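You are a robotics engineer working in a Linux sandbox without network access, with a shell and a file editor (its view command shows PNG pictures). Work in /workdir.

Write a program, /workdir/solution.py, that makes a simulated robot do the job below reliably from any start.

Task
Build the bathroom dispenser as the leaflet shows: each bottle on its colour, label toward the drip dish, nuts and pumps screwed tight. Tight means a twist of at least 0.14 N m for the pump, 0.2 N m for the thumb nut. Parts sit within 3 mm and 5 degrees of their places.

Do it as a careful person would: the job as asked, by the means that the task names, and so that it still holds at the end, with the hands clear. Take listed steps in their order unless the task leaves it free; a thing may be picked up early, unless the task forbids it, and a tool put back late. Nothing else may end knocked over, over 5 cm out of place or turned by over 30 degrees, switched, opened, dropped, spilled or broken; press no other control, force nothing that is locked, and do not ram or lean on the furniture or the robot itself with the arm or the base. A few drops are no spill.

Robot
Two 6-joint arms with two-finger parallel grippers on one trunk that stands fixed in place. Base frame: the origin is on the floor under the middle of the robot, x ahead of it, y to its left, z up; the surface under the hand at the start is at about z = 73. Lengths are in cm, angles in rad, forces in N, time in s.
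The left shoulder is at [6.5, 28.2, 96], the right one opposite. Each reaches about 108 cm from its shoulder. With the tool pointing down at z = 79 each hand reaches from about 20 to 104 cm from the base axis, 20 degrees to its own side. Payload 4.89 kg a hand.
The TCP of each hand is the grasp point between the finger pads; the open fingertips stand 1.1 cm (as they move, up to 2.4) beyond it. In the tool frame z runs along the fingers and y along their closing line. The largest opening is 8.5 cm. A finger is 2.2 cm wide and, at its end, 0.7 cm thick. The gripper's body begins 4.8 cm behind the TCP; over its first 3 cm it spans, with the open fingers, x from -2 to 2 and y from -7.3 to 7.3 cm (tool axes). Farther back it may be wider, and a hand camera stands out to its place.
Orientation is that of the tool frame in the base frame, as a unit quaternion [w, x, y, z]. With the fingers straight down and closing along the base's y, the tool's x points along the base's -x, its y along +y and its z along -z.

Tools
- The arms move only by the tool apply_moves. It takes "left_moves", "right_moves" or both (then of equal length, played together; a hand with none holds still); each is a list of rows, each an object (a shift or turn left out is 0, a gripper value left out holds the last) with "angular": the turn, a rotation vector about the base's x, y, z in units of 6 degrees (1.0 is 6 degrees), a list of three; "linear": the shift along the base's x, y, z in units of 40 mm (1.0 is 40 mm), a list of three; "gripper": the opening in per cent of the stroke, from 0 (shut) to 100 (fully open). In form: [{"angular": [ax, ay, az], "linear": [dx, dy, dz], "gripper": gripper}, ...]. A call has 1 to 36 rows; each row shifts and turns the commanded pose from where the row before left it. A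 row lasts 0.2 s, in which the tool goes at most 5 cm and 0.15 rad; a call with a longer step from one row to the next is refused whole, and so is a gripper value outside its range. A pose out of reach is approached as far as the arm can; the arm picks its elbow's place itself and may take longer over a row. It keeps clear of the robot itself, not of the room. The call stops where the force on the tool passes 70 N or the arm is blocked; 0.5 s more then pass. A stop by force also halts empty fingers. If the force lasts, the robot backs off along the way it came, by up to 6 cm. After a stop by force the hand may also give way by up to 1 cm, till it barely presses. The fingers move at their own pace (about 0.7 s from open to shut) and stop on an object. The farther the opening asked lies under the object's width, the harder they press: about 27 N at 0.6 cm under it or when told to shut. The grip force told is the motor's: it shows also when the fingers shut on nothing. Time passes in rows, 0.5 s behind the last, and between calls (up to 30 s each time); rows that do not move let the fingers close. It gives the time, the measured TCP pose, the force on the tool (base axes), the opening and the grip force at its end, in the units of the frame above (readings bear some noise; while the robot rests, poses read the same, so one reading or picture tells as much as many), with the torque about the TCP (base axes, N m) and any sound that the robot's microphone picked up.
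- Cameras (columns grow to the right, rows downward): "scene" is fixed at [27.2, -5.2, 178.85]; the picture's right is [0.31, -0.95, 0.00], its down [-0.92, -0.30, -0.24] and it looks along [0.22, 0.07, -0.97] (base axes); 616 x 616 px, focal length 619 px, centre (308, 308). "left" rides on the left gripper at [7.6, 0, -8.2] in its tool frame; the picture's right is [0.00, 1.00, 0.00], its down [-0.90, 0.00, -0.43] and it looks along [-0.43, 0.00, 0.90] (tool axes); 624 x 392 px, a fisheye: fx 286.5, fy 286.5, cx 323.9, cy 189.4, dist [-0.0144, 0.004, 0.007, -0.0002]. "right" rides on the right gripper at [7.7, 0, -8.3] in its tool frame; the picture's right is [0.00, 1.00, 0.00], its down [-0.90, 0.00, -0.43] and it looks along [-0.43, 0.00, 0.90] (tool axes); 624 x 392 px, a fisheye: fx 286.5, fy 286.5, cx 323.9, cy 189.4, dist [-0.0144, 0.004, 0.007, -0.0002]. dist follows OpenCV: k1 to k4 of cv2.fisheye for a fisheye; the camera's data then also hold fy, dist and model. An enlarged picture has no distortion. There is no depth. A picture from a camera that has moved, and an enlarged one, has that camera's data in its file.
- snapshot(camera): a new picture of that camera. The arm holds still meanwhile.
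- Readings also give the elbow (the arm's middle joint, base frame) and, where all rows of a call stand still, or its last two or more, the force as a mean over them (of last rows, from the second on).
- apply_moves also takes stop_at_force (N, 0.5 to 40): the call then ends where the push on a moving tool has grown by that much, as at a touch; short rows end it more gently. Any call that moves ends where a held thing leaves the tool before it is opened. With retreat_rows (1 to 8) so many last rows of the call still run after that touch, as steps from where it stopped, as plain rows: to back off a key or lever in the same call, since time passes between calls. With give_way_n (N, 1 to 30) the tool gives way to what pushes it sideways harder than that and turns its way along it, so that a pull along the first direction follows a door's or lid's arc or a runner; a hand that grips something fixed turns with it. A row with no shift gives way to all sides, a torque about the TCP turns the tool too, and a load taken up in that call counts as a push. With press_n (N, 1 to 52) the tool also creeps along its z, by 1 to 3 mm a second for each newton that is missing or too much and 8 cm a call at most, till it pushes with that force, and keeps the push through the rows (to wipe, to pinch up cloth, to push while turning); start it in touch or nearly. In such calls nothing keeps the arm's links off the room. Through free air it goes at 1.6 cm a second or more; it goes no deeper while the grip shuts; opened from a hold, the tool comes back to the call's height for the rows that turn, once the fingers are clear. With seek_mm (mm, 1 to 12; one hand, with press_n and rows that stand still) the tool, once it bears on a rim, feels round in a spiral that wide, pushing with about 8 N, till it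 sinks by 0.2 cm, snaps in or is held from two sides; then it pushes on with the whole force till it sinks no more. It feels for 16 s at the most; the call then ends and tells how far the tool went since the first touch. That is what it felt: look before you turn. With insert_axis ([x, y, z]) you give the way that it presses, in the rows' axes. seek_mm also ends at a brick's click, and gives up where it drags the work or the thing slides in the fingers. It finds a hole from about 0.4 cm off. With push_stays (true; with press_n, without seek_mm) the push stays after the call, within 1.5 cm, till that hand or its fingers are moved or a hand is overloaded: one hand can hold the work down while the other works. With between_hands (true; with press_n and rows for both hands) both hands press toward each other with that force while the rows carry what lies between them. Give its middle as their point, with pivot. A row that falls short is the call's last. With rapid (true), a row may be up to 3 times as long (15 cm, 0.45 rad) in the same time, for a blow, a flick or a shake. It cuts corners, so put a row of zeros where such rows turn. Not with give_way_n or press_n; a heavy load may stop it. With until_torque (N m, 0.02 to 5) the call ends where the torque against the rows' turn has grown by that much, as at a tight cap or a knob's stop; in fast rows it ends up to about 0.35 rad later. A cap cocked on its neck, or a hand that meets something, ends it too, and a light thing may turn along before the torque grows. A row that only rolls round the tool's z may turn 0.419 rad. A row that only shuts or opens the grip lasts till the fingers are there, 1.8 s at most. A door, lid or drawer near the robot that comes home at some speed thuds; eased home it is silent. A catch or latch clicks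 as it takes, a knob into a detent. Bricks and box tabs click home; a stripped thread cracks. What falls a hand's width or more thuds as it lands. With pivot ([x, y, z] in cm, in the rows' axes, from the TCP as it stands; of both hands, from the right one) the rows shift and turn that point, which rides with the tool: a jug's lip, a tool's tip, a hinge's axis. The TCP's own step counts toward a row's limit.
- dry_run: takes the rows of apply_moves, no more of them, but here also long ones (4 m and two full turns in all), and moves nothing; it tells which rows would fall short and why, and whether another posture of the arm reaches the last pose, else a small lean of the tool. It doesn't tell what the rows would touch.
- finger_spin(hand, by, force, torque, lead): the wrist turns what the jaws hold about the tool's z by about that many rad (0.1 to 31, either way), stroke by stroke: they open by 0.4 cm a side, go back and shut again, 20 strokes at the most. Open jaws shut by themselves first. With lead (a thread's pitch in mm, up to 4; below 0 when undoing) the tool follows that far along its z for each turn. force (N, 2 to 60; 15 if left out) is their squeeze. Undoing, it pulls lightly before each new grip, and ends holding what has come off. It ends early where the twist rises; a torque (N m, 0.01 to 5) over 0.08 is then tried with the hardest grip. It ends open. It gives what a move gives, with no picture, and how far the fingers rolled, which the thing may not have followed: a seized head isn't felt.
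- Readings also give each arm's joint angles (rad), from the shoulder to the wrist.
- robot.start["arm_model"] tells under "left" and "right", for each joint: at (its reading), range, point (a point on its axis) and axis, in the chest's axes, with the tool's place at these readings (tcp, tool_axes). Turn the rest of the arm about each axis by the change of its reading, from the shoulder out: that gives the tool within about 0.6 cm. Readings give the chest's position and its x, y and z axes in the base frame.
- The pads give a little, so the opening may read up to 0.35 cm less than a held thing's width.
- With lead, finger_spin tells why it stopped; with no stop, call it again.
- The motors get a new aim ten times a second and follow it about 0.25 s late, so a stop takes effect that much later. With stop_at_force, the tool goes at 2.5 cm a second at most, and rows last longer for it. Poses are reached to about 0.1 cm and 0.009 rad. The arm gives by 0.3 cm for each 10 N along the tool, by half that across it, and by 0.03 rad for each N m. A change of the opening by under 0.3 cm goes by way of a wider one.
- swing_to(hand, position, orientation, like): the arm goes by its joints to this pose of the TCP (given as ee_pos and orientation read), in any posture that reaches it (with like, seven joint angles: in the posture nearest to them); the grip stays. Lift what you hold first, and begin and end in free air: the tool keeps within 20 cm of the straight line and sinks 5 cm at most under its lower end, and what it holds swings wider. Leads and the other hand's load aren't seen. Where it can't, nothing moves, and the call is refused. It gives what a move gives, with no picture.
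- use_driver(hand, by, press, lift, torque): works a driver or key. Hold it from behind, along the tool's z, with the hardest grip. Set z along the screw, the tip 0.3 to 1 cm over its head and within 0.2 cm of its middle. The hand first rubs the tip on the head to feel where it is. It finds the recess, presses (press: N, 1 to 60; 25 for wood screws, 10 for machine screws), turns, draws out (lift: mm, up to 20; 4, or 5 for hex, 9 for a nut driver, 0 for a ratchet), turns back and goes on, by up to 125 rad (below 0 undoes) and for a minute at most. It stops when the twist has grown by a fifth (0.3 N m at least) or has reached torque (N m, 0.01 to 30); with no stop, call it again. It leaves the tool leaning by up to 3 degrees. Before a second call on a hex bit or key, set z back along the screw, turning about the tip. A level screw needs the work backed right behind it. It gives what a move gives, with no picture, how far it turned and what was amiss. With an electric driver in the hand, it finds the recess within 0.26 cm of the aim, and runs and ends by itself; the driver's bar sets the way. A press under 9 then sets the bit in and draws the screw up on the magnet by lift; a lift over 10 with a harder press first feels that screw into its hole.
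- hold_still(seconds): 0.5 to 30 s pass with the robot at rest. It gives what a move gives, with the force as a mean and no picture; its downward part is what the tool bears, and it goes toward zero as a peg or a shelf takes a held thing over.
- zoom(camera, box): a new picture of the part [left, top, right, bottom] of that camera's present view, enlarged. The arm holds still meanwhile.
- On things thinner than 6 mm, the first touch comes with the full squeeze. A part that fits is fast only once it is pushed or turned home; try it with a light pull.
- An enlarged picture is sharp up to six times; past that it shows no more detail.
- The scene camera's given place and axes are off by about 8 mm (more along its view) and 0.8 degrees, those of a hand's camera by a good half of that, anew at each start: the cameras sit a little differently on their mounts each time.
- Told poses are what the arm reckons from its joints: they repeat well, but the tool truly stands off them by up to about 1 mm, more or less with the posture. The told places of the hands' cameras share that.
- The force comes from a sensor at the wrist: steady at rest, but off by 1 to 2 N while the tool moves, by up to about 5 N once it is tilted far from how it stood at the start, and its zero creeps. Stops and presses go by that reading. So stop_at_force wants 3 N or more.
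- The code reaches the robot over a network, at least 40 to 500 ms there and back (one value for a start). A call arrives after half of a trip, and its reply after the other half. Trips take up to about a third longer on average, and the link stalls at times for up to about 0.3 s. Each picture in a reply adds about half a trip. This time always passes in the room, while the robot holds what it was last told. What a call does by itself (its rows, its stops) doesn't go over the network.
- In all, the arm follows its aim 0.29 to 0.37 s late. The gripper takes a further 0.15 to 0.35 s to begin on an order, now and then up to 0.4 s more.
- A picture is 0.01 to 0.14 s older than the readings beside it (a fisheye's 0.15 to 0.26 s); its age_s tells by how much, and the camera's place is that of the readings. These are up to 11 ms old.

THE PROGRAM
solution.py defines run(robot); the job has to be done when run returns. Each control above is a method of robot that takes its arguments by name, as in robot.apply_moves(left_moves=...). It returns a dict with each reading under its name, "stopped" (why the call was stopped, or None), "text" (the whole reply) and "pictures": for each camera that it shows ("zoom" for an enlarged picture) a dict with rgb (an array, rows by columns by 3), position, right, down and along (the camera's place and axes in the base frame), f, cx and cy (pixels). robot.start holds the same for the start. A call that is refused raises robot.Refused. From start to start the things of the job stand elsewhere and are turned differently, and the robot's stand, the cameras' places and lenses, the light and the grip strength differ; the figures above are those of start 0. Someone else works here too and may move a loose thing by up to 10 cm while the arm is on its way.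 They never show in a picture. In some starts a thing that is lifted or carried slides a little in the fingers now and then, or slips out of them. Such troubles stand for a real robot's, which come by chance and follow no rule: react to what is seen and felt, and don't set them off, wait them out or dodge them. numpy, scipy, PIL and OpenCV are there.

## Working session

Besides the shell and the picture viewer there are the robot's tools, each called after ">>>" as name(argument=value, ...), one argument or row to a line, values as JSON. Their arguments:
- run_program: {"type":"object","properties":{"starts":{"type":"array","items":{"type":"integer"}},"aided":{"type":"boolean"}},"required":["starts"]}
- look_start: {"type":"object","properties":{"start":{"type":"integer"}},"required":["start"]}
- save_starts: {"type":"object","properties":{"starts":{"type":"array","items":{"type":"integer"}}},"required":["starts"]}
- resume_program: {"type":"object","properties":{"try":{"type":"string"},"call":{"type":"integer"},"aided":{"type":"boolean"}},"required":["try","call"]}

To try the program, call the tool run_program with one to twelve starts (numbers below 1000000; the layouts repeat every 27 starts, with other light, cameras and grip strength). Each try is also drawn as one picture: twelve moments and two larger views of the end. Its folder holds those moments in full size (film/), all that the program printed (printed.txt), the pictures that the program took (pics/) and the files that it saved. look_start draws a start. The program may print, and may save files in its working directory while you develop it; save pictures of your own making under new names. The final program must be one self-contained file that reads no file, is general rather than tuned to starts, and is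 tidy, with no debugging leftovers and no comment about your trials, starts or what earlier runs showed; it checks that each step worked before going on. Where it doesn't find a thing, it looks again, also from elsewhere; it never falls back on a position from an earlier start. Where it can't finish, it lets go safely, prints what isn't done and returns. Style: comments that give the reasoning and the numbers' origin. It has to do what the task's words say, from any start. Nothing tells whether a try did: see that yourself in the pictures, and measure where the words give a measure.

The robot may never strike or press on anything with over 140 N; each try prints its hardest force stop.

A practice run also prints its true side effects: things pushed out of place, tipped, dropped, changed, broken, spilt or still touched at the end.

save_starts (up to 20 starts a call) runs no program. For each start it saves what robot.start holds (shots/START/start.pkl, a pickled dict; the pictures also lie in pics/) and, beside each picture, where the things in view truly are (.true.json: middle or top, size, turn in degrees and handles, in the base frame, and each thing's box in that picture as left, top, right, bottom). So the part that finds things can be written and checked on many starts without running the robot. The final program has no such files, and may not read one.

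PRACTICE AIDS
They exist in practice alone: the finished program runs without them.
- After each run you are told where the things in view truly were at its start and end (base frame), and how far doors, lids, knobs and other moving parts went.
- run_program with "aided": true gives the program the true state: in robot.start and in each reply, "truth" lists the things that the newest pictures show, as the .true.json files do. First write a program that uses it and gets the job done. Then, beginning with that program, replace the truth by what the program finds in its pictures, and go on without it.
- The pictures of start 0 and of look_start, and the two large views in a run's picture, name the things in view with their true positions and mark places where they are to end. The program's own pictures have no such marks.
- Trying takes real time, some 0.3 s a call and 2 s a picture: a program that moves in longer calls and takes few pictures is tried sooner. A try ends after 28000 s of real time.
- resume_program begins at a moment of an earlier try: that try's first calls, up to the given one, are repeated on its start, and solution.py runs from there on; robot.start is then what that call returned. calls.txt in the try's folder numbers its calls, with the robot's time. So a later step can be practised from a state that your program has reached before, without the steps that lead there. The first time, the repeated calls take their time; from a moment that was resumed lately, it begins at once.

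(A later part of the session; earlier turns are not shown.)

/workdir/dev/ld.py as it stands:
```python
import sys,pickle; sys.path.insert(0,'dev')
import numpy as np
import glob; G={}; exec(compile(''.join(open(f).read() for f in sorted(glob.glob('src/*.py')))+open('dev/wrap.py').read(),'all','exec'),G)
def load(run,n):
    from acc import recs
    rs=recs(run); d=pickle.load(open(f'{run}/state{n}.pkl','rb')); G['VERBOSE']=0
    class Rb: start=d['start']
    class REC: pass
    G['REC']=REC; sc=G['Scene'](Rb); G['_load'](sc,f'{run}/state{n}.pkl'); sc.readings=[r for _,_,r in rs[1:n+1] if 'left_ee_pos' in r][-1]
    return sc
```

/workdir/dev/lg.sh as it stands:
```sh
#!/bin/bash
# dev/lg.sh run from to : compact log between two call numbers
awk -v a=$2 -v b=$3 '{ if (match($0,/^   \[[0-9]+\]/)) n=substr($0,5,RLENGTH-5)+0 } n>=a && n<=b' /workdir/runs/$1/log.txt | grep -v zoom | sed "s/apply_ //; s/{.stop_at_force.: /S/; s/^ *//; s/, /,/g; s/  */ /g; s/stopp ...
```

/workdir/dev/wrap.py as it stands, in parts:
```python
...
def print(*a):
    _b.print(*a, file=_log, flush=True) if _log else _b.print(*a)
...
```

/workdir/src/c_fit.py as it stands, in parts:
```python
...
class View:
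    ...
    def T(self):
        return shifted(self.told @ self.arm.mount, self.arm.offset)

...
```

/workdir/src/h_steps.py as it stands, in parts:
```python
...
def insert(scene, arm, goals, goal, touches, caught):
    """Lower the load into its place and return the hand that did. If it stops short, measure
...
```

View /workdir/dev/v.png

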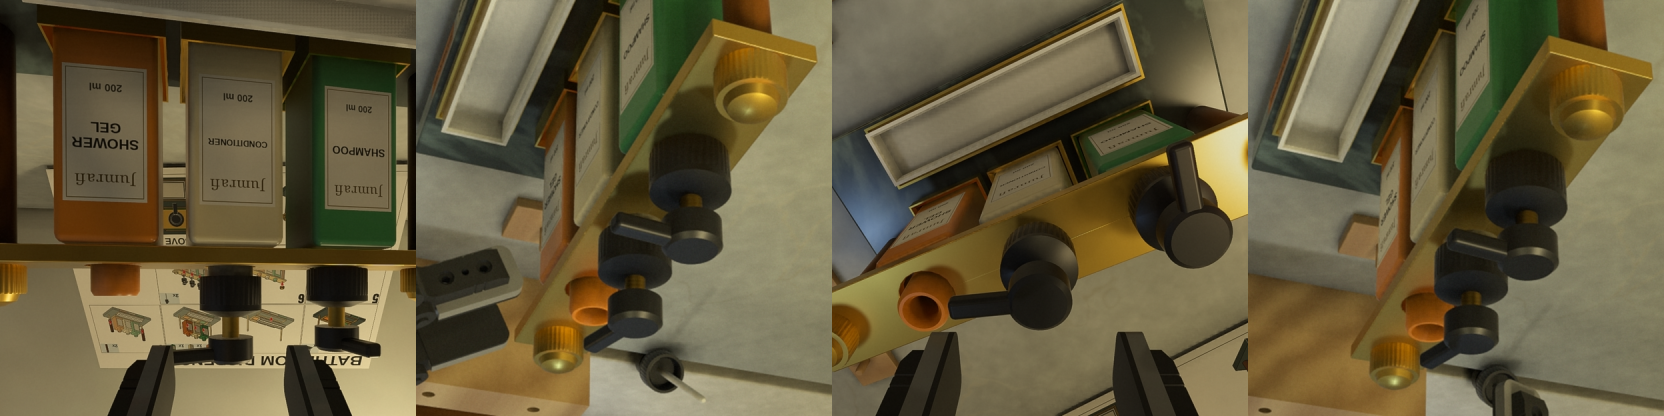

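```bash
cd /workdir; cat src/f_scene.py
```

```text
# ----------------------------------------------------------------------------
# What is on the table
# ----------------------------------------------------------------------------
Grasp = collections.namedtuple("Grasp", "T width cost")  # T: the tool in the part's frame


def grasps(width, places, spins, leans, insets, cost=0.0, top=np.eye(3)):
    """Grasps that close on a place in the part, which lies `inset` behind the fingertips.

    The fingers point down the z of the frame `top`, leaned about their closing line and spun
    about that z. Earlier places and insets are the better ones.
    """
    return [Grasp(pose(place, top @ turn(EZ, spin) @ turn(EY, lean) @ DOWN) @ pose((0, 0, inset - fingertip(width))),
                  width, cost + 0.25 * i + 0.25 * j + abs(wrap(lean)) / 60)
            for i, place in enumerate(places) for j, inset in enumerate(insets)
            for spin in spins for lean in leans]


def edgeways(width, x, places, z):
    """Grasps of a long, flat part from either of its long sides, across its thickness."""
    return [grasp for side in (-1, 1) for grasp in grasps(
        width, [(side * x, y, z) for y in places], (-90, 90), (0, -30, 30, -60, 60), (1.2, 0.6), 1.5, turn(EY, side * 90))]


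class Kind:
    """A sort of thing: its model, how many there are, and how to know and to hold it.

    `rests` has the poses over the table in which it may be found, the usual one first, each
    with the range of yaws that look different. `bounds` are those of its colour.
    """

    def __init__(self, name, shape, count, rests, bounds, holds=()):
        self.name, self.shape, self.count, self.rests, self.grasps = name, shape, count, rests, holds
        self.bounds = np.array(bounds, float).T

    def looks_like(self, colour):
        """False only if the colour was seen and is wrong."""
        return ~((colour < self.bounds[0]) | (colour > self.bounds[1])).any(-1)


def lying(shape, height, spin=0.0, tilt=90.0):
    R = turn(EY, tilt) @ turn(EZ, spin)
    return pose(height * EZ - (R @ shape.middle) * (1, 1, 0), R)


PALE = ((-0.15, 0.15), (-0.3, 0.2), (-0.6, 0.6))
BRASS = ((-0.05, 0.5), (-1.0, -0.1), (-1.0, 0.6))
WOOD = ((0.03, 0.7), (-0.8, 0.1), (-1.3, 0.3))
BLACK = ((-0.2, 0.2), (-0.3, 0.35), (-2.5, -0.4))
ANY_COLOUR = ((-2, 2), (-2, 2), (-1.2, 1))
KINDS = {kind.name: kind for kind in (
    Kind("leaflet", LEAFLET, 1, [(pose(), (-30, 30))], PALE),
    Kind("rack", RACK, 1, [(pose(), (0, 180))], WOOD),
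    Kind("bar", BAR, 1, [(upright(0, 0, STAND_HEIGHT), (-90, 90)), (pose(), (-90, 90))], BRASS,
         grasps(4.2, [(0, y, 0.4) for y in (0, 1.5, -1.5, 3, -3)], (-90, 90), (0, -10, 10), (0.7, 0.25))
         + grasps(4.2, [(0, y, 0.4) for y in (0, 5, -5, 9, -9)], (-90, 90), range(-75, 76, 25), (0.7, 0.25), 2.0)
         + edgeways(BAR_THICKNESS, 1.3, (3, -3, 9, -9), 0.4)),
    Kind("bottle", BOTTLE, 3, [(pose(), (0, 90)), (lying(BOTTLE, 2.3), (0, 360))], ANY_COLOUR,
         grasps(4.6, [(0, 0, 9.2), (0, 0, 8.0)], range(0, 360, 90), range(-60, 61, 15), (1.5,))
         + grasps(4.6, [(0, 0, z) for z in (5, 2.5, 8)], range(0, 360, 90), range(-135, 136, 15), (1.0,), 2.0)
         + grasps(2.4, [(0, 0, 11.6)], range(0, 360, 15), (0, -15, 15, -45, 45, -90, 90), (0.9,), 2.0)),
    Kind("sleeve", SLEEVE, 2,
         [(upright(0, 0, BOARD_HEIGHT), (0, 0)), (lying(SLEEVE, 0.875), (0, 180)), (pose(), (0, 0))], WOOD,
         grasps(1.75, [(0, 0, 9.0)], range(0, 360, 15), (0, -20, 20, -45, 45, -60, 60), (1.5, 0.4, -0.1))
         + grasps(1.75, [(0, 0, 4), (0, 0, 1.5)], range(0, 360, 15), (-120, -90, -60, 60, 90, 120), (0.6, 0.2), 1.0)),
    Kind("dish", DISH, 1,
         [(pose(), (0, 180)), (lying(DISH, 1.8), (0, 360)), (lying(DISH, 1.8, tilt=180), (0, 180))], PALE,
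         grasps(3.6, [(0, y, 1.4) for y in (0, 1.5, -1.5, 3, -3, 4.5, -4.5, 6, -6)], (-90, 90),
                (0, -12, 12, -25, 25), (0.5, 0.2, -0.1))
         + grasps(3.6, [(0, y, 0.9) for y in (3, -3, 6, -6, 0)], (-90, 90), range(-180, 180, 20), (0.5, 0.0), 2.0)
         + edgeways(1.8, 1.5, (3, -3, 6, -6, 0), 0.9)),
    Kind("pump", PUMP, 3, [(lying(PUMP, 1.7, spin, 97), (0, 360)) for spin in (90, -90, 135, -135, 180)], BLACK,
         grasps(PUMP_WIDTH, [(0, 0, 0.95), (0, 0, 1.2)], range(0, 360, 6), (0, *range(-155, 156, 10)), (0.85, 0.6))
         + grasps(0.52, np.outer((-2.5, -4, -5.5), EZ), range(0, 360, 12), range(60, 121, 15), (0.6, 0.3), 1.5)),
    Kind("nut", NUT, 2,
         [(pose(), (0, 0)), (lying(NUT, 1.32), (0, 360)), (lying(NUT, 1.74, tilt=180), (0, 0))], BRASS,
         grasps(NUT_WIDTH, [(0, 0, 0.75)], range(0, 360, 15), (0, -10, 10, -20, 20, -32, 32, *range(45, 316, 15)),
                (0.5, 0.25, 0.0, -0.25))))}

SEEN = 0.42  # true fits have 0.5 to 0.9 of their outline borne out, false ones under 0.35
PRINTED = 0.014  # a label's print gives evidence of 0.02 to 0.05, a blank side about 0.004
BLANKET = 18.0  # what has not been looked at is taken to be this tall


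class Part:
    def __init__(self, kind, T, views):
        self.kind, self.shape, self.T, self.views = kind, kind.shape, T, views
        self.in_hand = self.width = None  # its pose in the tool frame, and the grip's width
        self.placed = False
        self.pocket = None  # for a bottle: the pocket of its colour
        self.sure = False  # whether its attitude is beyond doubt
        self.labelled = False  # for a bottle: whether its label has been found

    @property
    def solids(self):
        return self.shape.at(self.T)

    @property
    def middle(self):
        return carry(self.T, self.shape.middle)

    @property
    def hold(self):
        return Grasp(inverse(self.in_hand), self.width, 0)


class Scene:
    """The robot's picture of the table, and the ways to bring it up to date."""

    # The area that is searched, round the base: as far as the table and the arms allow.
    LOW, HIGH = np.array([-26, -54, 0]), np.array([34, 50, 0])

    def __init__(self, robot):
        self.robot, self.readings = robot, robot.start
        self.table = 73.0  # as the robot's description says; calibration refines it
        self.base = self.pocket_colours = self.bare = None
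        self.parts, self.fixtures, self.hints, self.views = [], [], [], []
        self.first_views, self.first_places = [], []
        self.seat = None  # the place that is to be filled next
        self.searching, self.left_for_later = False, 0
        self.unseen = [box((25, 150), (-200, 200), (0, self.table + BLANKET))]
        self.arms = left, right = Arm(self, "left"), Arm(self, "right")
        left.other, right.other = right, left

    def things(self, *without):
        solids = [] if self.base is None else BASE.at(self.base)
        return solids + self.fixtures + [solid for part in self.parts for solid in part.solids
                                         if part not in without and part.in_hand is None]

    def ground(self):
        # While a part is sought, it may stand anywhere: a bottle on the base is 15 cm tall.
        return [box((20, 150), (-200, 200), (0, self.table + 15 * self.searching)), *self.unseen]

    def loose(self, kind=None):
        return [part for part in self.parts
                if part.kind.grasps and not part.placed and kind in (None, part.kind)]

    # -- getting started --
    def find_base(self):
        for arm in self.arms:
            arm.straight(raised(arm.tool, max(self.table + 38 - arm.tool[2, 3], 0.1)), 4.0, opening=FULL_OPENING)
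        for x, y in ((62, 10), (72, 0), (52, 25), (75, 25)):
            for arm in self.arms:
                target = np.array([x, arm.side * y, self.table])
                arm.other.park()
                try:
                    arm.travel(arm.viewpoint(target, 50, -15 * arm.side, 72))
                except Trouble:
                    continue
                view = arm.shoot()
                guesses = Overhead([view], target - 30, target + 30).candidates(
                    BASE, upright(0, 0, self.table), (-45, 45), [], 3)
                # The camera may sit over 1 cm off along its view, hence the search in height.
                T, share = max((fit(BASE, T, [view], (0, 0, 2, 1, 1, 1), (0, 0, 1.5, 0.4, 0.4, 1.5))
                                for T in guesses), key=lambda found: found[1], default=(None, 0))
                if share > 0.52:  # a fit that is one pocket off gets up to 0.5
                    self.base = shifted(T, (self.table - T[2, 3]) * EZ)
                    return
        raise Trouble("the base is nowhere to be seen")

    def tour(self, arm, stops):
        """A wide picture from each stop: (place relative to the base, distance, azimuth, elevation)."""
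        views = []
        for place, distance, azimuth, elevation in stops:
            # Out of reach from straight above, a place is seen at a slant.
            for slant in (0, 10, 20, 30):
                T = arm.viewpoint(self.base[:3, 3] + place, distance + 0.2 * slant, azimuth, elevation - slant)
                if arm.route(arm.tool, T, FULL_OPENING):
                    arm.travel(T, FULL_OPENING, exact=False)
                    views.append(arm.shoot())
                    break
        return views

    def sweep(self, arm, turned=0):
        """Views that cover the arm's half of the table, each spot from several sides."""
        return self.tour(arm, [((x, arm.side * y, 0), 42, -arm.side * turned, 84)
                               for x, y in ((-5, 15), (17, 15), (17, 37), (-5, 37))])

    def survey(self):
        self.find_base()
        close, wide = [], []
        # Yaw parts the camera's sideways error from the base's place, and slant its error along the view.
        for arm in sorted(self.arms, key=lambda arm: abs(arm.tool[1, 3])):
            arm.other.park()
            close += self.tour(arm, [((0, 0, 4), distance, -arm.side * azimuth, elevation)
                                     for distance, azimuth, elevation in
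                                     ((36, 90, 65), (42, 40, 50), (38, 0, 85), (36, -60, 70), (40, -100, 80))])
            wide += self.sweep(arm)
            tones = np.vstack([view.tone[::8, ::8].reshape(-1, 3) for view in close + wide if view.arm is arm])
            arm.grey = np.median(tones[tones[:, 1] > np.median(tones[:, 1])], axis=0)  # the paler half is table
        # The wide views show the base off their middle, which parts its yaw from the camera's roll.
        self.base = calibrate(self.base, close + wide, self.arms)
        self.table = self.base[2, 3]
        self.pocket_colours = [colour_at(carry(self.base, grid(ROW_X + span(1.5, 0.5), y + span(1.5, 0.5), [PLATE])),
                                         close, BASE.at(self.base)) for y in POCKET_Y]
        low, high = self.base[:3, 3] + self.LOW, self.base[:3, 3] + self.HIGH
        self.views = self.first_views = close + wide
        overhead = self.update(self.views, low, high)
        self.first_places = [(part.kind, part.T) for part in self.loose()]
        self.unseen = [box((25, 150), y, (0, self.table + BLANKET)) for y in ((-200, low[1] - 4), (high[1] + 6, 200))]
        # The holders stay when the parts are taken off them.
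        sleeves = [part.T[:3, 3] for part in self.loose(KINDS["sleeve"]) if tilt_of(part.T) < 10]
        if len(sleeves) == 2:
            board = upright(*np.mean(sleeves, axis=0), heading(sleeves[1] - sleeves[0]))
            self.fixtures += [solid.at(board) for solid in BOARD]
        for part in self.loose(KINDS["bar"]):
            if part.T[2, 3] > self.table + STAND_HEIGHT / 2:
                self.fixtures += [solid.at(part.T) for solid in STAND]
        places, bare = overhead.bare_places(self.table, self.things())
        self.bare = places[bare]
        # The next workplace begins in the area's left margin; its things are up to 12 cm tall.
        self.unseen += [box((x - 1.5, x + 1.5), (y - 1.5, y + 1.5), (0, z + 13))
                        for x, y, z in places[~bare] if y > high[1] - 5]

    # -- keeping up to date --
    def refit(self, part, views):
        """Check a resting part against new views; True if it is still there, None if they can't tell."""
        others = self.things(part)
        views = best_views(part.shape, part.T, views, others)
        shown = sum(len(outline(part.shape, part.T, view, others)[0]) for view in views)
        if shown < 0.2 * len(part.shape.edges):
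            return None
        tip = 1.5 if part.kind.name == "pump" else 0
        T, share = fit_near(part.shape, part.T, views, (tip, tip, 2, 0.12, 0.12, 0.05), [(0, 0, 0, 0.5, 0.5, 0)], others)
        if share < SEEN or not part.kind.looks_like(colour_of(part.shape, T, views, others)):
            return False
        # It rests as high as before; the rest is the camera's error.
        part.T = raised(T, part.T[2, 3] - T[2, 3])
        return True

    def check(self, views):
        """Forget the loose parts that are no longer where they were; tell whether there were any."""
        gone = [part for part in self.loose() if part.in_hand is None and self.refit(part, views) is False]
        for part in gone:
            self.forget(part)
        return bool(gone)

    def forget(self, part):
        self.parts.remove(part)
        self.hints.insert(0, (part.kind, part.middle))

    def missing(self, kind):
        return kind.count - sum(part.kind is kind for part in self.parts)

    def bears(self, shape, T):
        """Whether a part at this pose rests on something, and is not sunk into it."""
        solids = self.things() + [box((20, 150), (-200, 200), (0, self.table))]
        # The models have no holes, so necks, posts and pegs seem to sink in a little.
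        return (clearance(carry(T, shape.skin(0.6))[None], solids)[0] < 0.8
                and (depths(shape, T, solids) < -0.3).mean() < 0.12)

    def admit(self, kind, T, share, views):
        """Take a fitted candidate as a part if it has the colour and is in nothing else's place."""
        others = self.things()
        shown = sum(len(outline(kind.shape, T, view, others)[0]) for view in views)
        if share < SEEN or self.missing(kind) <= 0 or shown < 0.4 * len(kind.shape.edges):
            return
        colour = colour_of(kind.shape, T, views, others)
        if np.isnan(colour).any() or not kind.looks_like(colour) or overlaps(kind.shape, T, others):
            return
        if self.bare is not None and not self.bears(kind.shape, T):
            return
        part = Part(kind, T, self.views)
        # At the outset all but the pumps stand the right way up; what turns up later may have fallen.
        part.sure = self.bare is None and kind.name != "pump" and tilt_of(T) < 1
        if kind.name == "bottle":
            # With its shaded sides and its label a bottle shows 0.7 of its pocket's tint.
            part.pocket = int(np.argmin([np.linalg.norm((colour - 0.7 * c)[:2]) for c in self.pocket_colours]))
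            if any(other.pocket == part.pocket for other in self.parts):
                return
        self.parts.append(part)

    def update(self, views, low, high, kinds=KINDS.values()):
        """Look for all that is missing in an area, the large things first: they hide the small."""
        overhead = Overhead(views, low, high)
        # At the outset the usual poses go first; later on all compete.
        for rests in (slice(1), slice(1, None)) if self.bare is None else (slice(None),):
            for kind in kinds:
                if self.missing(kind) and kind.shape is not PUMP:
                    self.choose(kind, self.resting(kind, kind.rests[rests], overhead))
                elif self.missing(kind) and not rests.start:
                    self.seek_pumps(overhead)
        return overhead

    def resting(self, kind, rests, overhead):
        """Fitted candidates in the kind's resting poses, each with its support and its views."""
        others, found = self.things(), []
        for rest, yaws in rests:
            for T in overhead.candidates(kind.shape, raised(rest, self.table), yaws, others, kind.count + 3):
                views = best_views(kind.shape, T, overhead.views, others)
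                found.append((*fit(kind.shape, T, views, (0, 0, 3, 0.3, 0.3, 0.05), (0, 0, 1.5, 0.25, 0.25, 0), others), views))
        return found

    def choose(self, kind, found):
        others = self.things()
        for T, share, views in sorted(found, key=lambda f: -merit(kind.shape, f[0], f[2], others)):
            self.admit(kind, T, share, views)

    def seek_moved(self, kind, pairs, low, high):
        """Look for a kind in any pose, in what has changed between pairs of pictures."""
        # It may also have come back to where it was.
        places = [solid for other, T in self.first_places if other is kind for solid in kind.shape.at(T)]
        changes = [new.changes_since(old, self.table, places) for new, old in pairs]
        others = self.things()
        search = FallSearch(kind, changes, low, high, self.parts, others, self.table)
        found = self.resting(kind, kind.rests, search)
        for T in search.guesses(6) + ([self.seat.T] if self.seat and self.seat.kind is kind else []):
            views = best_views(kind.shape, T, changes, others)
            found.append((*fit_fallen(kind.shape, T, views, others), views))
        self.choose(kind, found)

    def seek_pumps(self, overhead):
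        kind = KINDS["pump"]
        guesses = PumpSearch(overhead, self.table).guesses(self.things())[:10]
        # A pump that stands on the rack shows no tube, but its round head.
        on_rack = overhead.candidates(PUMP_BODY, upright(0, 0, self.table + RACK_HEIGHT), (0, 0), self.things(), 15)
        on_rack = [T for T in on_rack if clearance(T[None, None, :3, 3], self.things())[0] < 1.5][:5]
        for T, rating in sorted(guesses + [(T, 0.2) for T in on_rack], key=lambda guess: -guess[1]):
            others = self.things()
            if not self.missing(kind) or rating < 0.03 or clearance(carry(T, [[0.9 * EZ]]), others)[0] < 0.6:
                continue
            views = best_views(PUMP, T, overhead.views, others)
            T, share = fit_pump(T, views, others)
            # A true pump rests on something and has a black collar.
            if self.bears(PUMP, T) and kind.looks_like(colour_of(PUMP, T, views, others)):
                if share > 0.5 and len(views) > 1:
                    self.admit(kind, T, share, views)
                elif share > 0.3:
                    self.hints.append((kind, T[:3, 3]))

    def look_round(self, points, radius, count=3, distance=30.0, without=(), along=None):
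        """Views of some points, by the arm that is nearer: from directions well apart, or along one."""
        target, views = points.mean(0), []
        things = self.things(*without)
        arms = sorted(self.arms, key=lambda arm: (arm.load is not None, -arm.side * (target[1] - self.base[1, 3])))
        for arm in arms:
            arm.other.park()
            while len(views) < count:
                facing = heading(-arm.tool[:3, 0])
                options = [arm.viewpoint(target, distance + extra, azimuth, elevation, face)
                           for azimuth in range(0, 360, 45) for elevation in (78, 60, 45)
                           for face in (facing, 0, -60 * arm.side) for extra in (0, 8)]
                scored = []
                for T in itertools.compress(options, arm.posture(options)[0]):
                    eye = (T @ arm.camera)[:3, 3]
                    hidden = np.any([solid.hides(eye, points, 0.1) for solid in things], axis=0).mean()
                    apart = min([angle_between(eye - target, view.eye - target) for view in views] + [40])
                    if along is not None:
                        apart = 90 - 2 * angle_between(target - eye, along)
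                    scored.append((3 * hidden - apart / 40 + np.dot(gap(arm.tool, T), (0.006, 0.004)), T))
                scored.sort(key=lambda option: option[0])
                T = next((T for _, T in scored[:40] if arm.route(arm.tool, T, FULL_OPENING)), None)
                if T is None:
                    break
                arm.travel(T, FULL_OPENING if arm.load is None else None, exact=False)
                views.append(arm.shoot(target, radius))
            if len(views) >= count:
                break
        return views

    def watch(self, arm, part, T):
        """Views of a part in or under a hand, by that hand and from the other's parking place.

        Told poses are off by 1 mm and more, so each view is set right on what has been built.
        """
        arm.other.park()
        built = joined((BASE, self.base), *[(p.shape, p.T) for p in self.parts if p.placed and p is not part])
        others = [solid for p in self.loose() if p is not part for solid in p.solids] + self.fixtures + part.shape.at(T)
        middle, views = carry(T, part.shape.middle), []
        for camera in (arm, arm.other):
            view = camera.shoot(middle, max(part.shape.radius + 2, 9))
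            if len(outline(built, np.eye(4), view, others)[0]) > 150:
                shift, share = fit(built, np.eye(4), [view], (0, 0, 0, 0.1, 0.1, 0.1), (0, 0, 0, 0.15, 0.15, 0.15), others)
                view.told = shifted(view.told, -shift[:3, 3] * (share > SEEN))
            views.append(view)
        return views

    def revisit(self, earlier, low, high):
        """Take some of the first pictures again, and look in them for what is missing."""
        pairs = []
        for old in sorted(earlier, key=self.first_views.index):
            arm = old.arm
            arm.other.park()
            if arm.route(arm.tool, old.tool, FULL_OPENING):
                arm.travel(old.tool, FULL_OPENING, exact=False)
                if np.less(gap(arm.tool, old.tool), (0.5, 1.5)).all():
                    pairs.append((arm.shoot(), old))
        self.views = [new for new, _ in pairs]
        self.check(self.views)
        for kind in KINDS.values():
            if kind.shape is PUMP and self.missing(kind) and pairs:
                self.seek_pumps(Overhead(self.views, low, high))
            if kind.grasps and self.missing(kind) and pairs:
                self.seek_moved(kind, pairs, low, high)

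    def has_moved(self, kind):
        """Whether all of a kind were in the first pictures, so that one that is missing has moved."""
        return sum(other is kind for other, _ in self.first_places) == kind.count

    def search_near(self, kind, place):
        # Someone may have moved a thing by 10 cm, and a dropped one rolls.
        place, chosen = np.r_[place[:2], max(place[2], self.table + 3)], []
        points = place + grid(span(12, 4), span(12, 4), [0])
        for _ in range(5):
            chosen.append(max((view for view in self.first_views if view not in chosen), key=lambda view: (
                view.sees(points, self.things()).mean() + 0.2 * all(view.arm is other.arm for other in chosen)
                + min([angle_between(view.eye - place, other.eye - place) for other in chosen] + [25]) / 80)))
        if any(other is kind for other, _ in self.first_places):
            self.revisit(chosen, place - 24, place + 24)
        if self.missing(kind) and (kind.shape is PUMP or not self.has_moved(kind)):
            self.views = self.look_round(place[None], 22, 4, 36)
            self.check(self.views)
            self.update(self.views, place - 20, place + 20, [kind])

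    def search_everywhere(self, turned):
        low, high = self.base[:3, 3] + self.LOW, self.base[:3, 3] + self.HIGH
        if turned:
            self.views = []
            for arm in self.arms:
                arm.other.park()
                self.views += self.sweep(arm, turned) + self.tour(arm, [((2, 0, 0), 40, 0, 75)])
            self.check(self.views)
            self.update(self.views, low, high)
        elif any(self.missing(kind) and self.has_moved(kind) for kind in KINDS.values()):
            self.revisit(self.first_views, low, high)

    def search(self, found):
        """Seek whatever is missing, as it may be in the way: where it was last or was half seen,
        then everywhere, as at first and from new sides. `found` tells whether what is needed now is there."""
        for turned in (0, 40, -40, None):
            for _ in range(4):
                self.hints = [hint for hint in self.hints if self.missing(hint[0])]
                if self.hints:
                    self.search_near(*self.hints.pop(0))
            self.hints = []
            # What these searches did not show may lie under something, and is left for later.
            lacking = sum(self.missing(kind) for kind in KINDS.values())
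            if turned is None or (found() and lacking <= self.left_for_later):
                self.left_for_later = lacking
                return
            self.search_everywhere(turned)

    def find(self, kind, pocket=None):
        """The loose parts of a kind."""
        def wanted():
            return [part for part in self.loose(kind) if part.pocket == pocket]

        self.searching = True
        try:
            self.search(wanted)
        finally:
            self.searching = False
        if not wanted():
            raise Failure(f"no {kind.name} is to be found")
        return wanted()

    def inspect(self, part):
        """Make sure of what the grasp depends on: the attitude, and a bottle's label."""
        if not part.sure:
            points = carry(part.T, np.outer((0.9, 3.8, -3), EZ) if part.shape is PUMP else part.shape.skin(4.0))
            views = self.look_round(points, min(part.shape.radius + 3, 14), without=[part])
            T, share = fit_fallen(part.shape, part.T, views, self.things(part))
            if share < SEEN:
                self.forget(part)
                raise Trouble(f"the {part.kind.name} is not where it seemed to be")
            part.T, part.views, part.sure = T, part.views + views, True
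        if part.shape is BOTTLE and not part.labelled:
            self.read_label(part)

    def read_label(self, part):
        """Turn the bottle's frame so that its label is on -x. Sides that cannot be seen are guessed at."""
        others = self.things(part)
        evidence = label_evidence(part.T, part.views, others)
        for side in range(4):
            if (evidence > PRINTED).sum() == 1 or (evidence < PRINTED).sum() == 3:
                break
            face = part.T @ upright(0, 0, 0, 90 * side)
            if not evidence[side] < PRINTED and face[2, 0] < 0.5:
                views = self.look_round(carry(face, grid([-2.5], (-1.5, 1.5), (3, 8))), 8, 1, along=face[:3, 0])
                if self.refit(part, views) is False:
                    self.forget(part)
                    raise Trouble("the bottle is not where it was")
                part.views = part.views + views
                evidence = label_evidence(part.T, part.views, others)
        part.T = part.T @ upright(0, 0, 0, 90 * np.nan_to_num(evidence, nan=PRINTED).argmax())
        part.labelled = True
```

```bash
cd /workdir; dev/lg.sh 026_start15 60 135 200 | cut -c1-170 | awk '!/^fit/ || /s0\.[5-9]/' | head -90
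```

```text
fit None v1 s0.82 [0.04 0.12 0.18] yaw -0.0 tilt 0.0 d [0.04 0.12 0.18] 0.0
fit DISH v2 s0.80 [52.54 15.94 74.89] yaw -0.1 tilt 0.3 d [ 0.05 -0.09 0.03] 0.3
The dish sits 1.0 mm and 0.3 degrees off its place.
STATE dish 60
[61] 155s l n22 p[63.65,35.57,89.65] F[0.0,0.2,0.2] Tz0.01 op6.45/0.1 
fit BOTTLE v1 s0.79 [63.68 35.55 72.73] yaw -96.4 tilt 0.0 d [ 0.05 -0.01 -0.09] 0.2
[63] 160s l n16 S7.0} p[63.65,35.54,82.61] F[0.4,0.2,0.3] Tz0.02 op6.45/0.1 
[64] 162s l n1 p[63.66,35.53,82.61] F[0.0,0.3,0.4] Tz0.03 op4.6/24.0 
[65] 164s l n4 S25} p[63.66,35.53,84.11] F[0.0,0.1,-2.4] Tz-0.01 op4.6/23.7 
[66] 165s l n1 p[63.63,35.52,84.58] F[0.3,0.1,-2.4] Tz-0.01 op4.6/24.1 
[67] 170s l n28 p[58.93,22.51,106.99] F[-0.3,0.1,0.5] Tz0.02 op0.0/18.9 stopped in row 12 (left hand): the held thing left the tool; the commanded pose is now the measure
! Trying again,since the left arm was stopped in row 12 (left hand): the held thing left the tool.
[68] 174s l n18 p[47.53,46.46,110.37] F[-0.4,-0.3,-0.9] Tz0.02 op8.47/0.0 
[69] 178s r n10 p[55.88,8.36,101.24] F[-0.2,0.1,-0.2] Tz-0.01 op8.53/0.0 
[71] 181s r n11 p[42.56,4.5,102.98] F[-0.2,0.7,-0.3] Tz-0.01 op8.53/0.0 
[73] 185s r n11 p[56.86,15.81,104.5] F[-0.1,-0.3,0.1] Tz-0.03 op8.53/0.1 
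[75] 189s r n12 p[53.13,20.6,101.7] F[-0.3,0.4,0.6] Tz-0.01 op8.53/0.0 
[77] 192s r n10 p[55.99,17.55,106.39] F[-0.8,1.1,-0.1] Tz-0.04 op8.53/0.1 
fit BAR v5 s0.69 [42.05 16.03 74.12] yaw 0.1 tilt 0.0 d [0.03 0. 0.05] 0.0
fit BAR v5 s0.69 [42.05 16.03 74.12] yaw 0.1 tilt 0.0 d [0.03 0. 0.05] 0.0
fit BOTTLE v4 s0.52 [71.76 16.54 72.91] yaw 63.0 tilt 0.0 d [-0. -0. 0.06] 0.0
fit BOTTLE v4 s0.52 [71.76 16.54 72.91] yaw 63.0 tilt 0.0 d [-0. -0. 0.06] 0.0
fit SLEEVE v5 s0.66 [60.01 -4.38 73.76] yaw -0.2 tilt 0.0 d [0.02 0.07 0.1 ] 0.1
fit SLEEVE v5 s0.66 [60. -4.37 73.77] yaw -0.2 tilt 0.0 d [0.02 0.08 0.11] 0.1
fit SLEEVE v2 s0.67 [66.98 -4.37 73.76] yaw -0.2 tilt 0.0 d [0.01 0.04 0.02] 0.1
fit SLEEVE v2 s0.67 [66.98 -4.37 73.76] yaw -0.2 tilt 0.0 d [0.01 0.04 0.02] 0.1
fit PUMP v5 s0.64 [69.24 5.37 74.82] yaw -87.9 tilt 94.0 d [0. 0.03 0.06] 1.2
fit PUMP v5 s0.64 [69.24 5.37 74.82] yaw -87.9 tilt 94.0 d [0. 0.03 0.06] 1.2
fit NUT v3 s0.71 [48.38 -7.13 73.07] yaw 2.3 tilt 0.0 d [0.03 0.1 0.17] 0.2
fit BOTTLE v4 s0.63 [65.54 38.81 75.15] yaw -35.0 tilt 90.0 d [ 0.03 -0.28 -0.01] 0.7
[79] 222s r n28 p[47.54,-14.22,110.34] F[-1.2,1.7,-0.1] Tz-0.1 op8.53/0.0 
[80] 225s l n8 p[51.96,56.52,96.62] F[0.2,-0.2,-0.7] Tz0.01 op8.47/0.1 
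[82] 229s l n10 p[63.54,39.56,93.81] F[0.0,1.9,1.9] Tz0.08 op8.47/0.2 
[84] 233s l n10 p[73.17,49.14,92.4] F[-1.0,1.9,2.7] Tz0.14 op8.47/0.0 
fit BOTTLE v3 s0.74 [65.66 38.77 75.03] yaw 89.8 tilt 89.3 d [ 0.12 -0.04 -0.12] 0.9
[86] 238s l n12 p[64.3,49.36,80.94] F[-1.3,0.2,-0.1] Tz0.08 op6.4/0.1 
fit BOTTLE v1 s0.82 [71.77 16.46 72.91] yaw 65.3 tilt 0.0 d [ 0.02 -0.09 0.06] 2.3
fit SLEEVE v1 s0.92 [60.05 -4.37 73.7 ] yaw -0.2 tilt 0.0 d [0.05 0. 0.04] 0.0
fit SLEEVE v1 s0.92 [67.03 -4.38 73.72] yaw -0.2 tilt 0.0 d [ 0.05 -0.01 -0.02] 0.0
fit PUMP v1 s0.76 [69.3 5.35 74.79] yaw -85.0 tilt 93.4 d [ 0.06 -0.02 0.04] 2.8
fit BOTTLE v1 s0.73 [65.65 38.58 74.98] yaw -90.4 tilt 89.3 d [-0.01 -0.2 -0.06] 0.2
[88] 243s l n16 S7.0} p[64.9,44.26,75.96] F[-1.2,0.6,0.2] Tz0.05 op6.4/0.0 
[89] 245s l n1 p[64.89,44.25,75.99] F[-1.6,-0.1,3.4] Tz0.06 op5.12/21.9 
[90] 247s l n1 p[64.9,44.27,75.91] F[-1.0,0.0,0.2] Tz0.06 op6.4/0.1 
[91] 249s l n5 p[64.25,49.07,80.92] F[-1.0,0.1,0.0] Tz0.03 op6.4/0.1 
! Trying again,since the fingers missed the bottle.
[92] 252s l n12 p[47.53,46.37,110.32] F[-0.4,0.3,-0.5] Tz-0.01 op8.53/0.2 
[93] 255s r n10 p[42.56,4.49,103.01] F[-0.7,0.3,-0.2] Tz-0.02 op8.53/0.0 
[95] 259s r n10 p[47.66,-14.21,110.36] F[-0.9,1.3,-0.7] Tz-0.08 op8.53/0.0 
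[96] 263s l n17 p[50.9,30.9,104.47] F[-0.8,1.4,2.0] Tz0.08 op8.53/0.1 
[98] 266s l n9 p[72.85,30.79,104.36] F[-0.5,1.1,1.4] Tz0.06 op8.53/0.0 
[100] 270s l n9 p[72.88,52.85,104.49] F[-0.6,1.1,2.0] Tz0.06 op8.53/0.1 
[102] 273s l n9 p[51.02,52.72,104.42] F[-0.5,1.3,1.6] Tz0.07 op8.53/0.0 
fit BAR v2 s0.70 [42.01 16.07 74.18] yaw 0.0 tilt 0.0 d [-0.04 0.03 0.11] 0.1
fit BAR v2 s0.70 [42.01 16.07 74.18] yaw 0.0 tilt 0.0 d [-0.04 0.03 0.11] 0.1
fit BOTTLE v2 s0.59 [71.73 16.54 72.87] yaw 62.8 tilt 0.0 d [-0.04 0.09 0.02] 2.5
fit BOTTLE v2 s0.59 [71.73 16.54 72.87] yaw 62.9 tilt 0.0 d [-0.04 0.09 0.01] 2.4
fit BOTTLE v4 s0.63 [52.36 36.68 72.83] yaw 51.3 tilt 0.0 d [ 0.05 -0.12 -0.02] 0.4
fit BOTTLE v4 s0.63 [52.36 36.68 72.83] yaw 51.2 tilt 0.0 d [ 0.05 -0.12 -0.02] 0.3
fit SLEEVE v1 s0.69 [60.13 -4.37 73.66] yaw -0.1 tilt 0.0 d [0.08 0.01 0. ] 0.0
fit SLEEVE v1 s0.70 [60.14 -4.37 73.65] yaw -0.1 tilt 0.0 d [ 0.09 0. -0.01] 0.0
fit SLEEVE v1 s0.70 [67.05 -4.38 73.74] yaw -0.2 tilt 0.0 d [ 0.02 0. -0. ] 0.0
fit PUMP v2 s0.69 [69.3 5.41 74.79] yaw -87.7 tilt 93.8 d [-0. 0.06 0.04] 2.6
fit PUMP v2 s0.69 [69.3 5.42 74.81] yaw -87.8 tilt 94.0 d [-0. 0.07 0.05] 2.7
fit NUT v1 s0.75 [48.45 -7.15 72.91] yaw 2.2 tilt 0.0 d [ 0.07 -0.01 0. ] 0.1
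fit BOTTLE v5 s0.71 [65.62 38.76 75.1 ] yaw -22.3 tilt 90.0 d [-0.06 -0.12 -0.06] 0.4
fit BOTTLE v5 s0.52 [64.27 49.07 75.11] yaw 33.8 tilt 90.0 d [ 0.22 0.09 -0.05] 2.2
fit BOTTLE v5 s0.64 [65.42 38.73 75.19] yaw -173.4 tilt 89.9 d [ 0.32 0.07 -0.23] 4.1
fit BOTTLE v5 s0.64 [65.42 38.73 75.19] yaw -173.5 tilt 89.9 d [ 0.33 0.07 -0.23] 4.2
fit BOTTLE v5 s0.64 [65.43 38.73 75.18] yaw -174.0 tilt 89.9 d [ 0.34 0.07 -0.24] 4.4
[104] 298s l n6 p[62.39,45.07,102.51] F[-0.6,1.3,0.8] Tz0.05 op8.53/0.1 
[106] 301s l n10 p[68.04,31.48,88.71] F[-0.6,3.1,3.4] Tz0.21 op8.53/0.0 
[108] 306s l n15 p[76.01,42.44,90.9] F[-1.4,2.6,4.1] Tz0.2 op8.53/0.1 
fit BOTTLE v3 s0.76 [65.64 38.77 75.02] yaw 48.5 tilt 89.6 d [ 0.02 0. -0.08] 0.7
[110] 313s l n20 p[50.33,41.28,90.1] F[0.4,0.7,-0.3] Tz0.03 op8.53/0.0 
fit BOTTLE v1 s0.79 [65.72 38.81 75.03] yaw 48.7 tilt 89.6 d [0.07 0.04 0.01] 0.3
[112] 320s l n25 p[64.28,49.44,80.91] F[-0.9,0.2,0.2] Tz0.06 op6.4/0.0 
fit BOTTLE v1 s0.82 [71.8 16.45 72.94] yaw 65.1 tilt 0.0 d [ 0.06 -0.09 0.09] 2.3
fit SLEEVE v1 s0.93 [60.08 -4.35 73.73] yaw -0.1 tilt 0.0 d [-0.05 0.02 0.06] 0.0
fit SLEEVE v1 s0.92 [67.05 -4.39 73.74] yaw -0.2 tilt 0.0 d [-0. -0.01 -0. ] 0.0
fit PUMP v1 s0.78 [69.32 5.38 74.8 ] yaw -84.9 tilt 93.7 d [ 0.03 -0.03 0.05] 2.7
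fit BOTTLE v1 s0.75 [65.74 38.54 75.02] yaw -131.6 tilt 89.6 d [ 0.02 -0.28 -0.01] 0.4
[114] 325s l n17 S7.0} p[64.98,44.13,75.84] F[-1.5,0.6,0.0] Tz0.1 op6.4/0.1 
[115] 327s l n1 p[64.98,44.16,75.93] F[-1.7,0.1,3.3] Tz0.06 op5.28/20.6 
[116] 329s l n1 p[64.97,44.12,75.84] F[-1.2,0.3,-0.2] Tz0.09 op6.35/0.0 
[117] 331s l n5 p[64.28,49.04,80.87] F[-1.0,0.2,-0.4] Tz0.05 op6.35/0.1 
! Trying again,since the fingers missed the bottle.
[118] 334s l n12 p[47.5,46.36,110.33] F[-0.6,-0.1,-0.6] Tz0.0 op8.53/0.0 
[119] 337s r n10 p[42.53,4.53,103.04] F[-0.4,0.7,-0.1] Tz-0.03 op8.53/0.1 
[121] 341s r n10 p[47.59,-14.28,110.39] F[-0.9,1.6,0.0] Tz-0.1 op8.53/0.1 
```

```bash
cd /workdir; cat src/b_models.py; dev/lg.sh 026_start8 440 442 200 | head
```

```text
# ----------------------------------------------------------------------------
# Models. The sizes were measured by fitting these edges to calibrated pictures.
# Each origin is the middle of the underside, unless said otherwise.
# ----------------------------------------------------------------------------
def walls(hx, hy, thickness, z, x=0.0, y=0.0):
    return [wall for s in (-1, 1) for wall in (
        box((x + s * hx, x + s * (hx - thickness)), (y - hy, y + hy), z),
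        box((x - hx, x + hx), (y + s * hy, y + s * (hy - thickness)), z))]


def rim(hx, hy, thickness, z, x=0.0, y=0.0):
    return np.vstack([rectangle(hx - inset, hy - inset, z, x, y) for inset in (0, thickness)])


def block(hx, hy, height):
    """The solid and the twelve edges of a block."""
    uprights = [line((x, y, 0), (x, y, height)) for x, y in grid((-hx, hx), (-hy, hy))]
    return (box((-hx, hx), (-hy, hy), (0, height)),
            np.vstack([rectangle(hx, hy, 0), rectangle(hx, hy, height), *uprights]))


# The base's x runs from the dish to the bottles, its y along the row of bottles.
PLATE, ROW_X, DISH_X = 2.0, 2.6, -3.5
POCKET_Y, POST_Y = (6.0, 0.0, -6.0), (11.6, -11.6)
POST_TOP, SLEEVE_HEIGHT, BAR_THICKNESS, NECK_TOP = 14.4, 10.5, 0.8, 12.8
BAR_Z = PLATE + SLEEVE_HEIGHT
NECK_OVERLAP = 0.9  # a pump's collar goes this far over the neck before it rests on the thread
NUT_WIDTH, PUMP_WIDTH = 2.65, 3.25

BASE = Shape(
    [box((-6, 6), (-13.5, 13.5), (0, PLATE)), *walls(2.18, 8.88, 0.19, (PLATE, 2.7), DISH_X),
     *[wall for y in POCKET_Y for wall in walls(2.68, 2.68, 0.14, (PLATE, 3.3), ROW_X, y)],
     *[cylinder(0.38, (PLATE, POST_TOP - 0.1), ROW_X, y) for y in POST_Y]],
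    [rectangle(5.98, 13.47, PLATE, step=0.4), rim(2.18, 8.88, 0.19, 2.7, DISH_X),
     *[rim(2.68, 2.68, 0.14, 3.3, ROW_X, y) for y in POCKET_Y],
     *[rectangle(2.0, 2.0, PLATE, ROW_X, y) for y in POCKET_Y],
     *[line((ROW_X, y, PLATE), (ROW_X, y, 13), 0.38) for y in POST_Y],
     *[circle(0.29, POST_TOP, ROW_X, y) for y in POST_Y]])

DISH = Shape([*walls(1.8, 8.5, 0.27, (0, 1.8)), box((-1.8, 1.8), (-8.5, 8.5), (0, 0.25))],
             [rim(1.8, 8.5, 0.27, 1.8), rectangle(1.8, 8.5, 0, step=0.5), rectangle(1.53, 8.23, 0.25, step=0.5)])

# The body is 4.6 square with edges rounded by 0.3; the label is on its -x face.
BOTTLE = Shape(
    [box((-2.0, 2.0), (-2.3, 2.3), (0.3, 10.1)), box((-2.3, 2.3), (-2.0, 2.0), (0.3, 10.1)),
     box((-2.0, 2.0), (-2.0, 2.0), (0, 10.4)), cylinder(1.2, (10.4, 12.65))],
    [rectangle(2.0, 2.0, 10.1, radius=0.3), rectangle(2.0, 2.0, 0.3, radius=0.3),
     *[line((x, y, 0.5), (x, y, 10), 0.3) for x, y in grid((-2.0, 2.0), (-2.0, 2.0))],
     circle(0.87, NECK_TOP), circle(1.2, 12.66), line((0, 0, 10.6), (0, 0, 12.6), 1.2)])

SLEEVE = Shape([cylinder(0.875, (0, SLEEVE_HEIGHT))],
               [*[circle(r, z) for r in (0.875, 0.56) for z in (0, SLEEVE_HEIGHT)],
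                line((0, 0, 0.1), (0, 0, SLEEVE_HEIGHT - 0.1), 0.875)])

BAR = Shape([block(2.1, 13.0, BAR_THICKNESS)[0]],
            [block(2.1, 13.0, BAR_THICKNESS)[1],
             *[circle(1.36, z, 0, y) for y in POCKET_Y for z in (0, BAR_THICKNESS)],
             *[circle(0.47, z, 0, y, 0.1) for y in POST_Y for z in (0, BAR_THICKNESS)]])

NUT = Shape([cylinder(1.32, (0, 1.39)), cylinder(0.9, (1.39, 1.74))],
            [circle(1.3, 0), circle(1.3, 1.39), circle(1.04, 1.39), circle(0.9, 1.74),
             line((0, 0, 0.1), (0, 0, 1.3), 1.32, 0.15)])

# The pump's origin is the middle of its collar's lower rim; its spout points along x.
TUBE_LENGTH = 8.85
PUMP_SOLIDS = [cylinder(1.62, (0, 1.8)), cylinder(0.26, (-TUBE_LENGTH, 0)), cylinder(0.45, (1.8, 3.2)),
               cylinder(1.18, (3.2, 4.4)), rod((1.1, 0, 4.05), (3.35, 0, 4.05), 0.38)]
PUMP_BODY = Shape(PUMP_SOLIDS[:-1], [
    line((0, 0, -8.6), (0, 0, 0), 0.26), circle(0.15, -TUBE_LENGTH), circle(1.62, 0), circle(1.62, 1.8),
    line((0, 0, 0.1), (0, 0, 1.7), 1.62, 0.15), line((0, 0, 1.9), (0, 0, 3.1), 0.45, 0.15),
    circle(1.18, 3.2), circle(1.18, 4.4), line((0, 0, 3.3), (0, 0, 4.3), 1.18, 0.15)])
SPOUT = Shape(PUMP_SOLIDS, [line((1.2, 0, 4.05), (3.2, 0, 4.05), 0.38, 0.1),
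                            line((3.35, -0.25, 4.05), (3.35, 0.25, 4.05), step=0.1),
                            line((3.35, 0, 3.8), (3.35, 0, 4.3), step=0.1)])
PUMP = Shape(PUMP_SOLIDS, [PUMP_BODY.edges, SPOUT.edges])

# What else stands near the job: the holders of the pumps, the sleeves and the bar, and the leaflet.
RACK_HEIGHT, BOARD_HEIGHT, PEG_HEIGHT, STAND_HEIGHT = 9.4, 0.8, 4.0, 1.2
RACK = Shape([block(11.0, 2.0, RACK_HEIGHT)[0], box((-12.6, 12.6), (-1.6, 1.6), (0, 0.3))],
             [block(11.0, 2.0, RACK_HEIGHT)[1], *[circle(0.4, RACK_HEIGHT, x) for x in (-7.5, 0, 7.5)]])
BOARD = [box((-6, 6), (-2, 2), (-BOARD_HEIGHT, 0)), *[cylinder(0.45, (0, PEG_HEIGHT), x) for x in (-3.5, 3.5)]]
STAND = [box((-1.2, 1.2), (-10, 10), (-STAND_HEIGHT, 0)),
         *[box((-2.9, 2.9), (y - 0.7, y + 0.7), (-STAND_HEIGHT, 0.4)) for y in (-9, 9)]]
# An A3 sheet that leans back by 30 degrees; the origin lies under its lower edge.
SHEET = pose((0, 0, 0.6), turn(EY, 30))
LEAFLET = Shape([box((0, 0.3), (-21, 21), (-0.6, 29.7)).at(SHEET), box((1, 15), (-21, 21), (0, 1))],
                [line(*carry(SHEET, ends), step=0.5) for ends in (
                    [(0, -21, 0), (0, 21, 0)], [(0, -21, 0), (0, -21, 12)], [(0, 21, 0), (0, 21, 12)])])

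FULL_OPENING = 8.53


def fingertip(opening):
    """How far the tips stand beyond the TCP: they swing forward on an arc as they shut."""
    return np.interp(opening, (0, 3.4, 6.0, FULL_OPENING), (2.4, 2.28, 1.88, 1.1))


def gripper_solids(opening):
    """The hand in the tool frame, from the fingertips back; the last two carry the camera."""
    h, tip = opening / 2, fingertip(opening)
    root, knuckle = tip - 3.75, 6.3 + 0.12 * opening
    fingers = [box((-x, x), (s * h, s * y), z) for x, y, z in (
        (1.1, h + 0.9, (tip - 1.2, tip)), (1.1, h + 1.25, (root, tip - 1.2)),
        (1.4, h + 2.3, (root - 1.0, root)), (1.95, min(h + 4.2, knuckle), (-4.8, root - 1.0)))
        for s in (-1, 1)]
    return fingers + [box((-1.95, 1.95), (-knuckle, knuckle), (-9.3, -4.8)),
                      cylinder(3.9, (-16, -8.0)), box((-5.3, -3), (-2.5, 2.5), (-12.2, -7.8)),
                      box((3, 7), (-1.5, 1.5), (-15, -10)), box((6.0, 10), (-2.3, 2.3), (-12, -7.6))]


@functools.cache
def gripper_skin(opening):
    """Points on the hand, and the room each wants: the fingers are known best."""
    solids = gripper_solids(opening)
    steps = [0.4] * 2 + [0.6] * 2 + [0.8] * 4 + [1.3] * 5
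    skins = [solid.skin(step) for solid, step in zip(solids, steps)]
    room = [np.full(len(skin), 0.6 * (step - 0.4)) for skin, step in zip(skins, steps)]
    return np.vstack(skins), np.concatenate(room)


def clearance(points, solids, room=0.0, far=3.0):
    """For each row of points the least distance to the solids, less the points' room."""
    result, room = np.full(len(points), far), np.broadcast_to(room, points.shape[1])
    reach = far + room.max()
    low, high = points.min(1) - reach, points.max(1) + reach
    for solid in solids:
        middle, half = solid.T[:3, 3], np.abs(solid.T[:3, :3]) @ solid.half
        rows = np.flatnonzero(((low < middle + half) & (high > middle - half)).all(1))
        if len(rows):
            i, j = np.nonzero((np.abs(points[rows] - middle) < half + reach).all(2))
            np.minimum.at(result, rows[i], solid.distance(points[rows[i], j]) - room[j])
    return result
fit None v1 s0.68 [0.02 0.03 0.03] yaw -0.0 tilt 0.0 d [0.02 0.03 0.03] 0.0
fit BAR v2 s0.82 [73.61 11.08 85.48] yaw 0.2 tilt 0.5 d [-0.04 0.05 0.01] 0.5
The bar sits 0.6 mm and 0.5 degrees off its place.
STATE bar 440
Not done,since there is no way to take hold of the nut: the thumb nuts,the pumps.
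[441] 1257s r n12 p[62.65,-19.4,110.48] F[-0.3,0.7,-2.2] Tz-0.02 op8.52/0.0 
```

```bash
cd /workdir; cat > /tmp/t1.py <<'E'
import sys; sys.path.insert(0,'dev')
from ld import *
sc=load('runs/026_start8',440)
np.set_printoptions(precision=2,suppress=True)
for p in sc.parts: print(p.kind.name,p.T[:3,3],round(G['yaw_of'](p.T)),round(G['tilt_of'](p.T)),p.placed,p.sure)
E
python3 /tmp/t1.py; cp runs/026_start8/film.png /tmp/f.png; python3 -c "
from PIL import Image; im=Image.open('/tmp/f.png'); print(im.size); w,h=im.size; im.crop((0,int(h*0.55),w,h)).save('/workdir/dev/v.png')"
```

```text
leaflet [ 93.35  11.04  73.05] 5 0 False True
rack [ 70.08 -19.5   72.95] -180 0 False True
bar [ 73.61  11.08  85.47] 0 0 True True
bottle [ 73.69   4.91  74.97] -1 0 True True
bottle [ 73.7   16.92  74.97] 0 0 True True
bottle [ 73.7   10.97  74.97] 1 0 True True
sleeve [ 73.63  22.66  74.97] -30 0 True True
sleeve [73.67 -0.55 74.97] 30 0 True True
dish [ 67.53  11.    74.97] 0 0 True True
pump [ 86.3    3.57  74.87] -154 101 False False
pump [ 68.41 -16.73  82.23] 66 4 False False
nut [ 90.72 -17.24  73.01] 0 0 False True
nut [ 97.02 -15.04  72.97] 0 0 False True
(1280, 1000)
```

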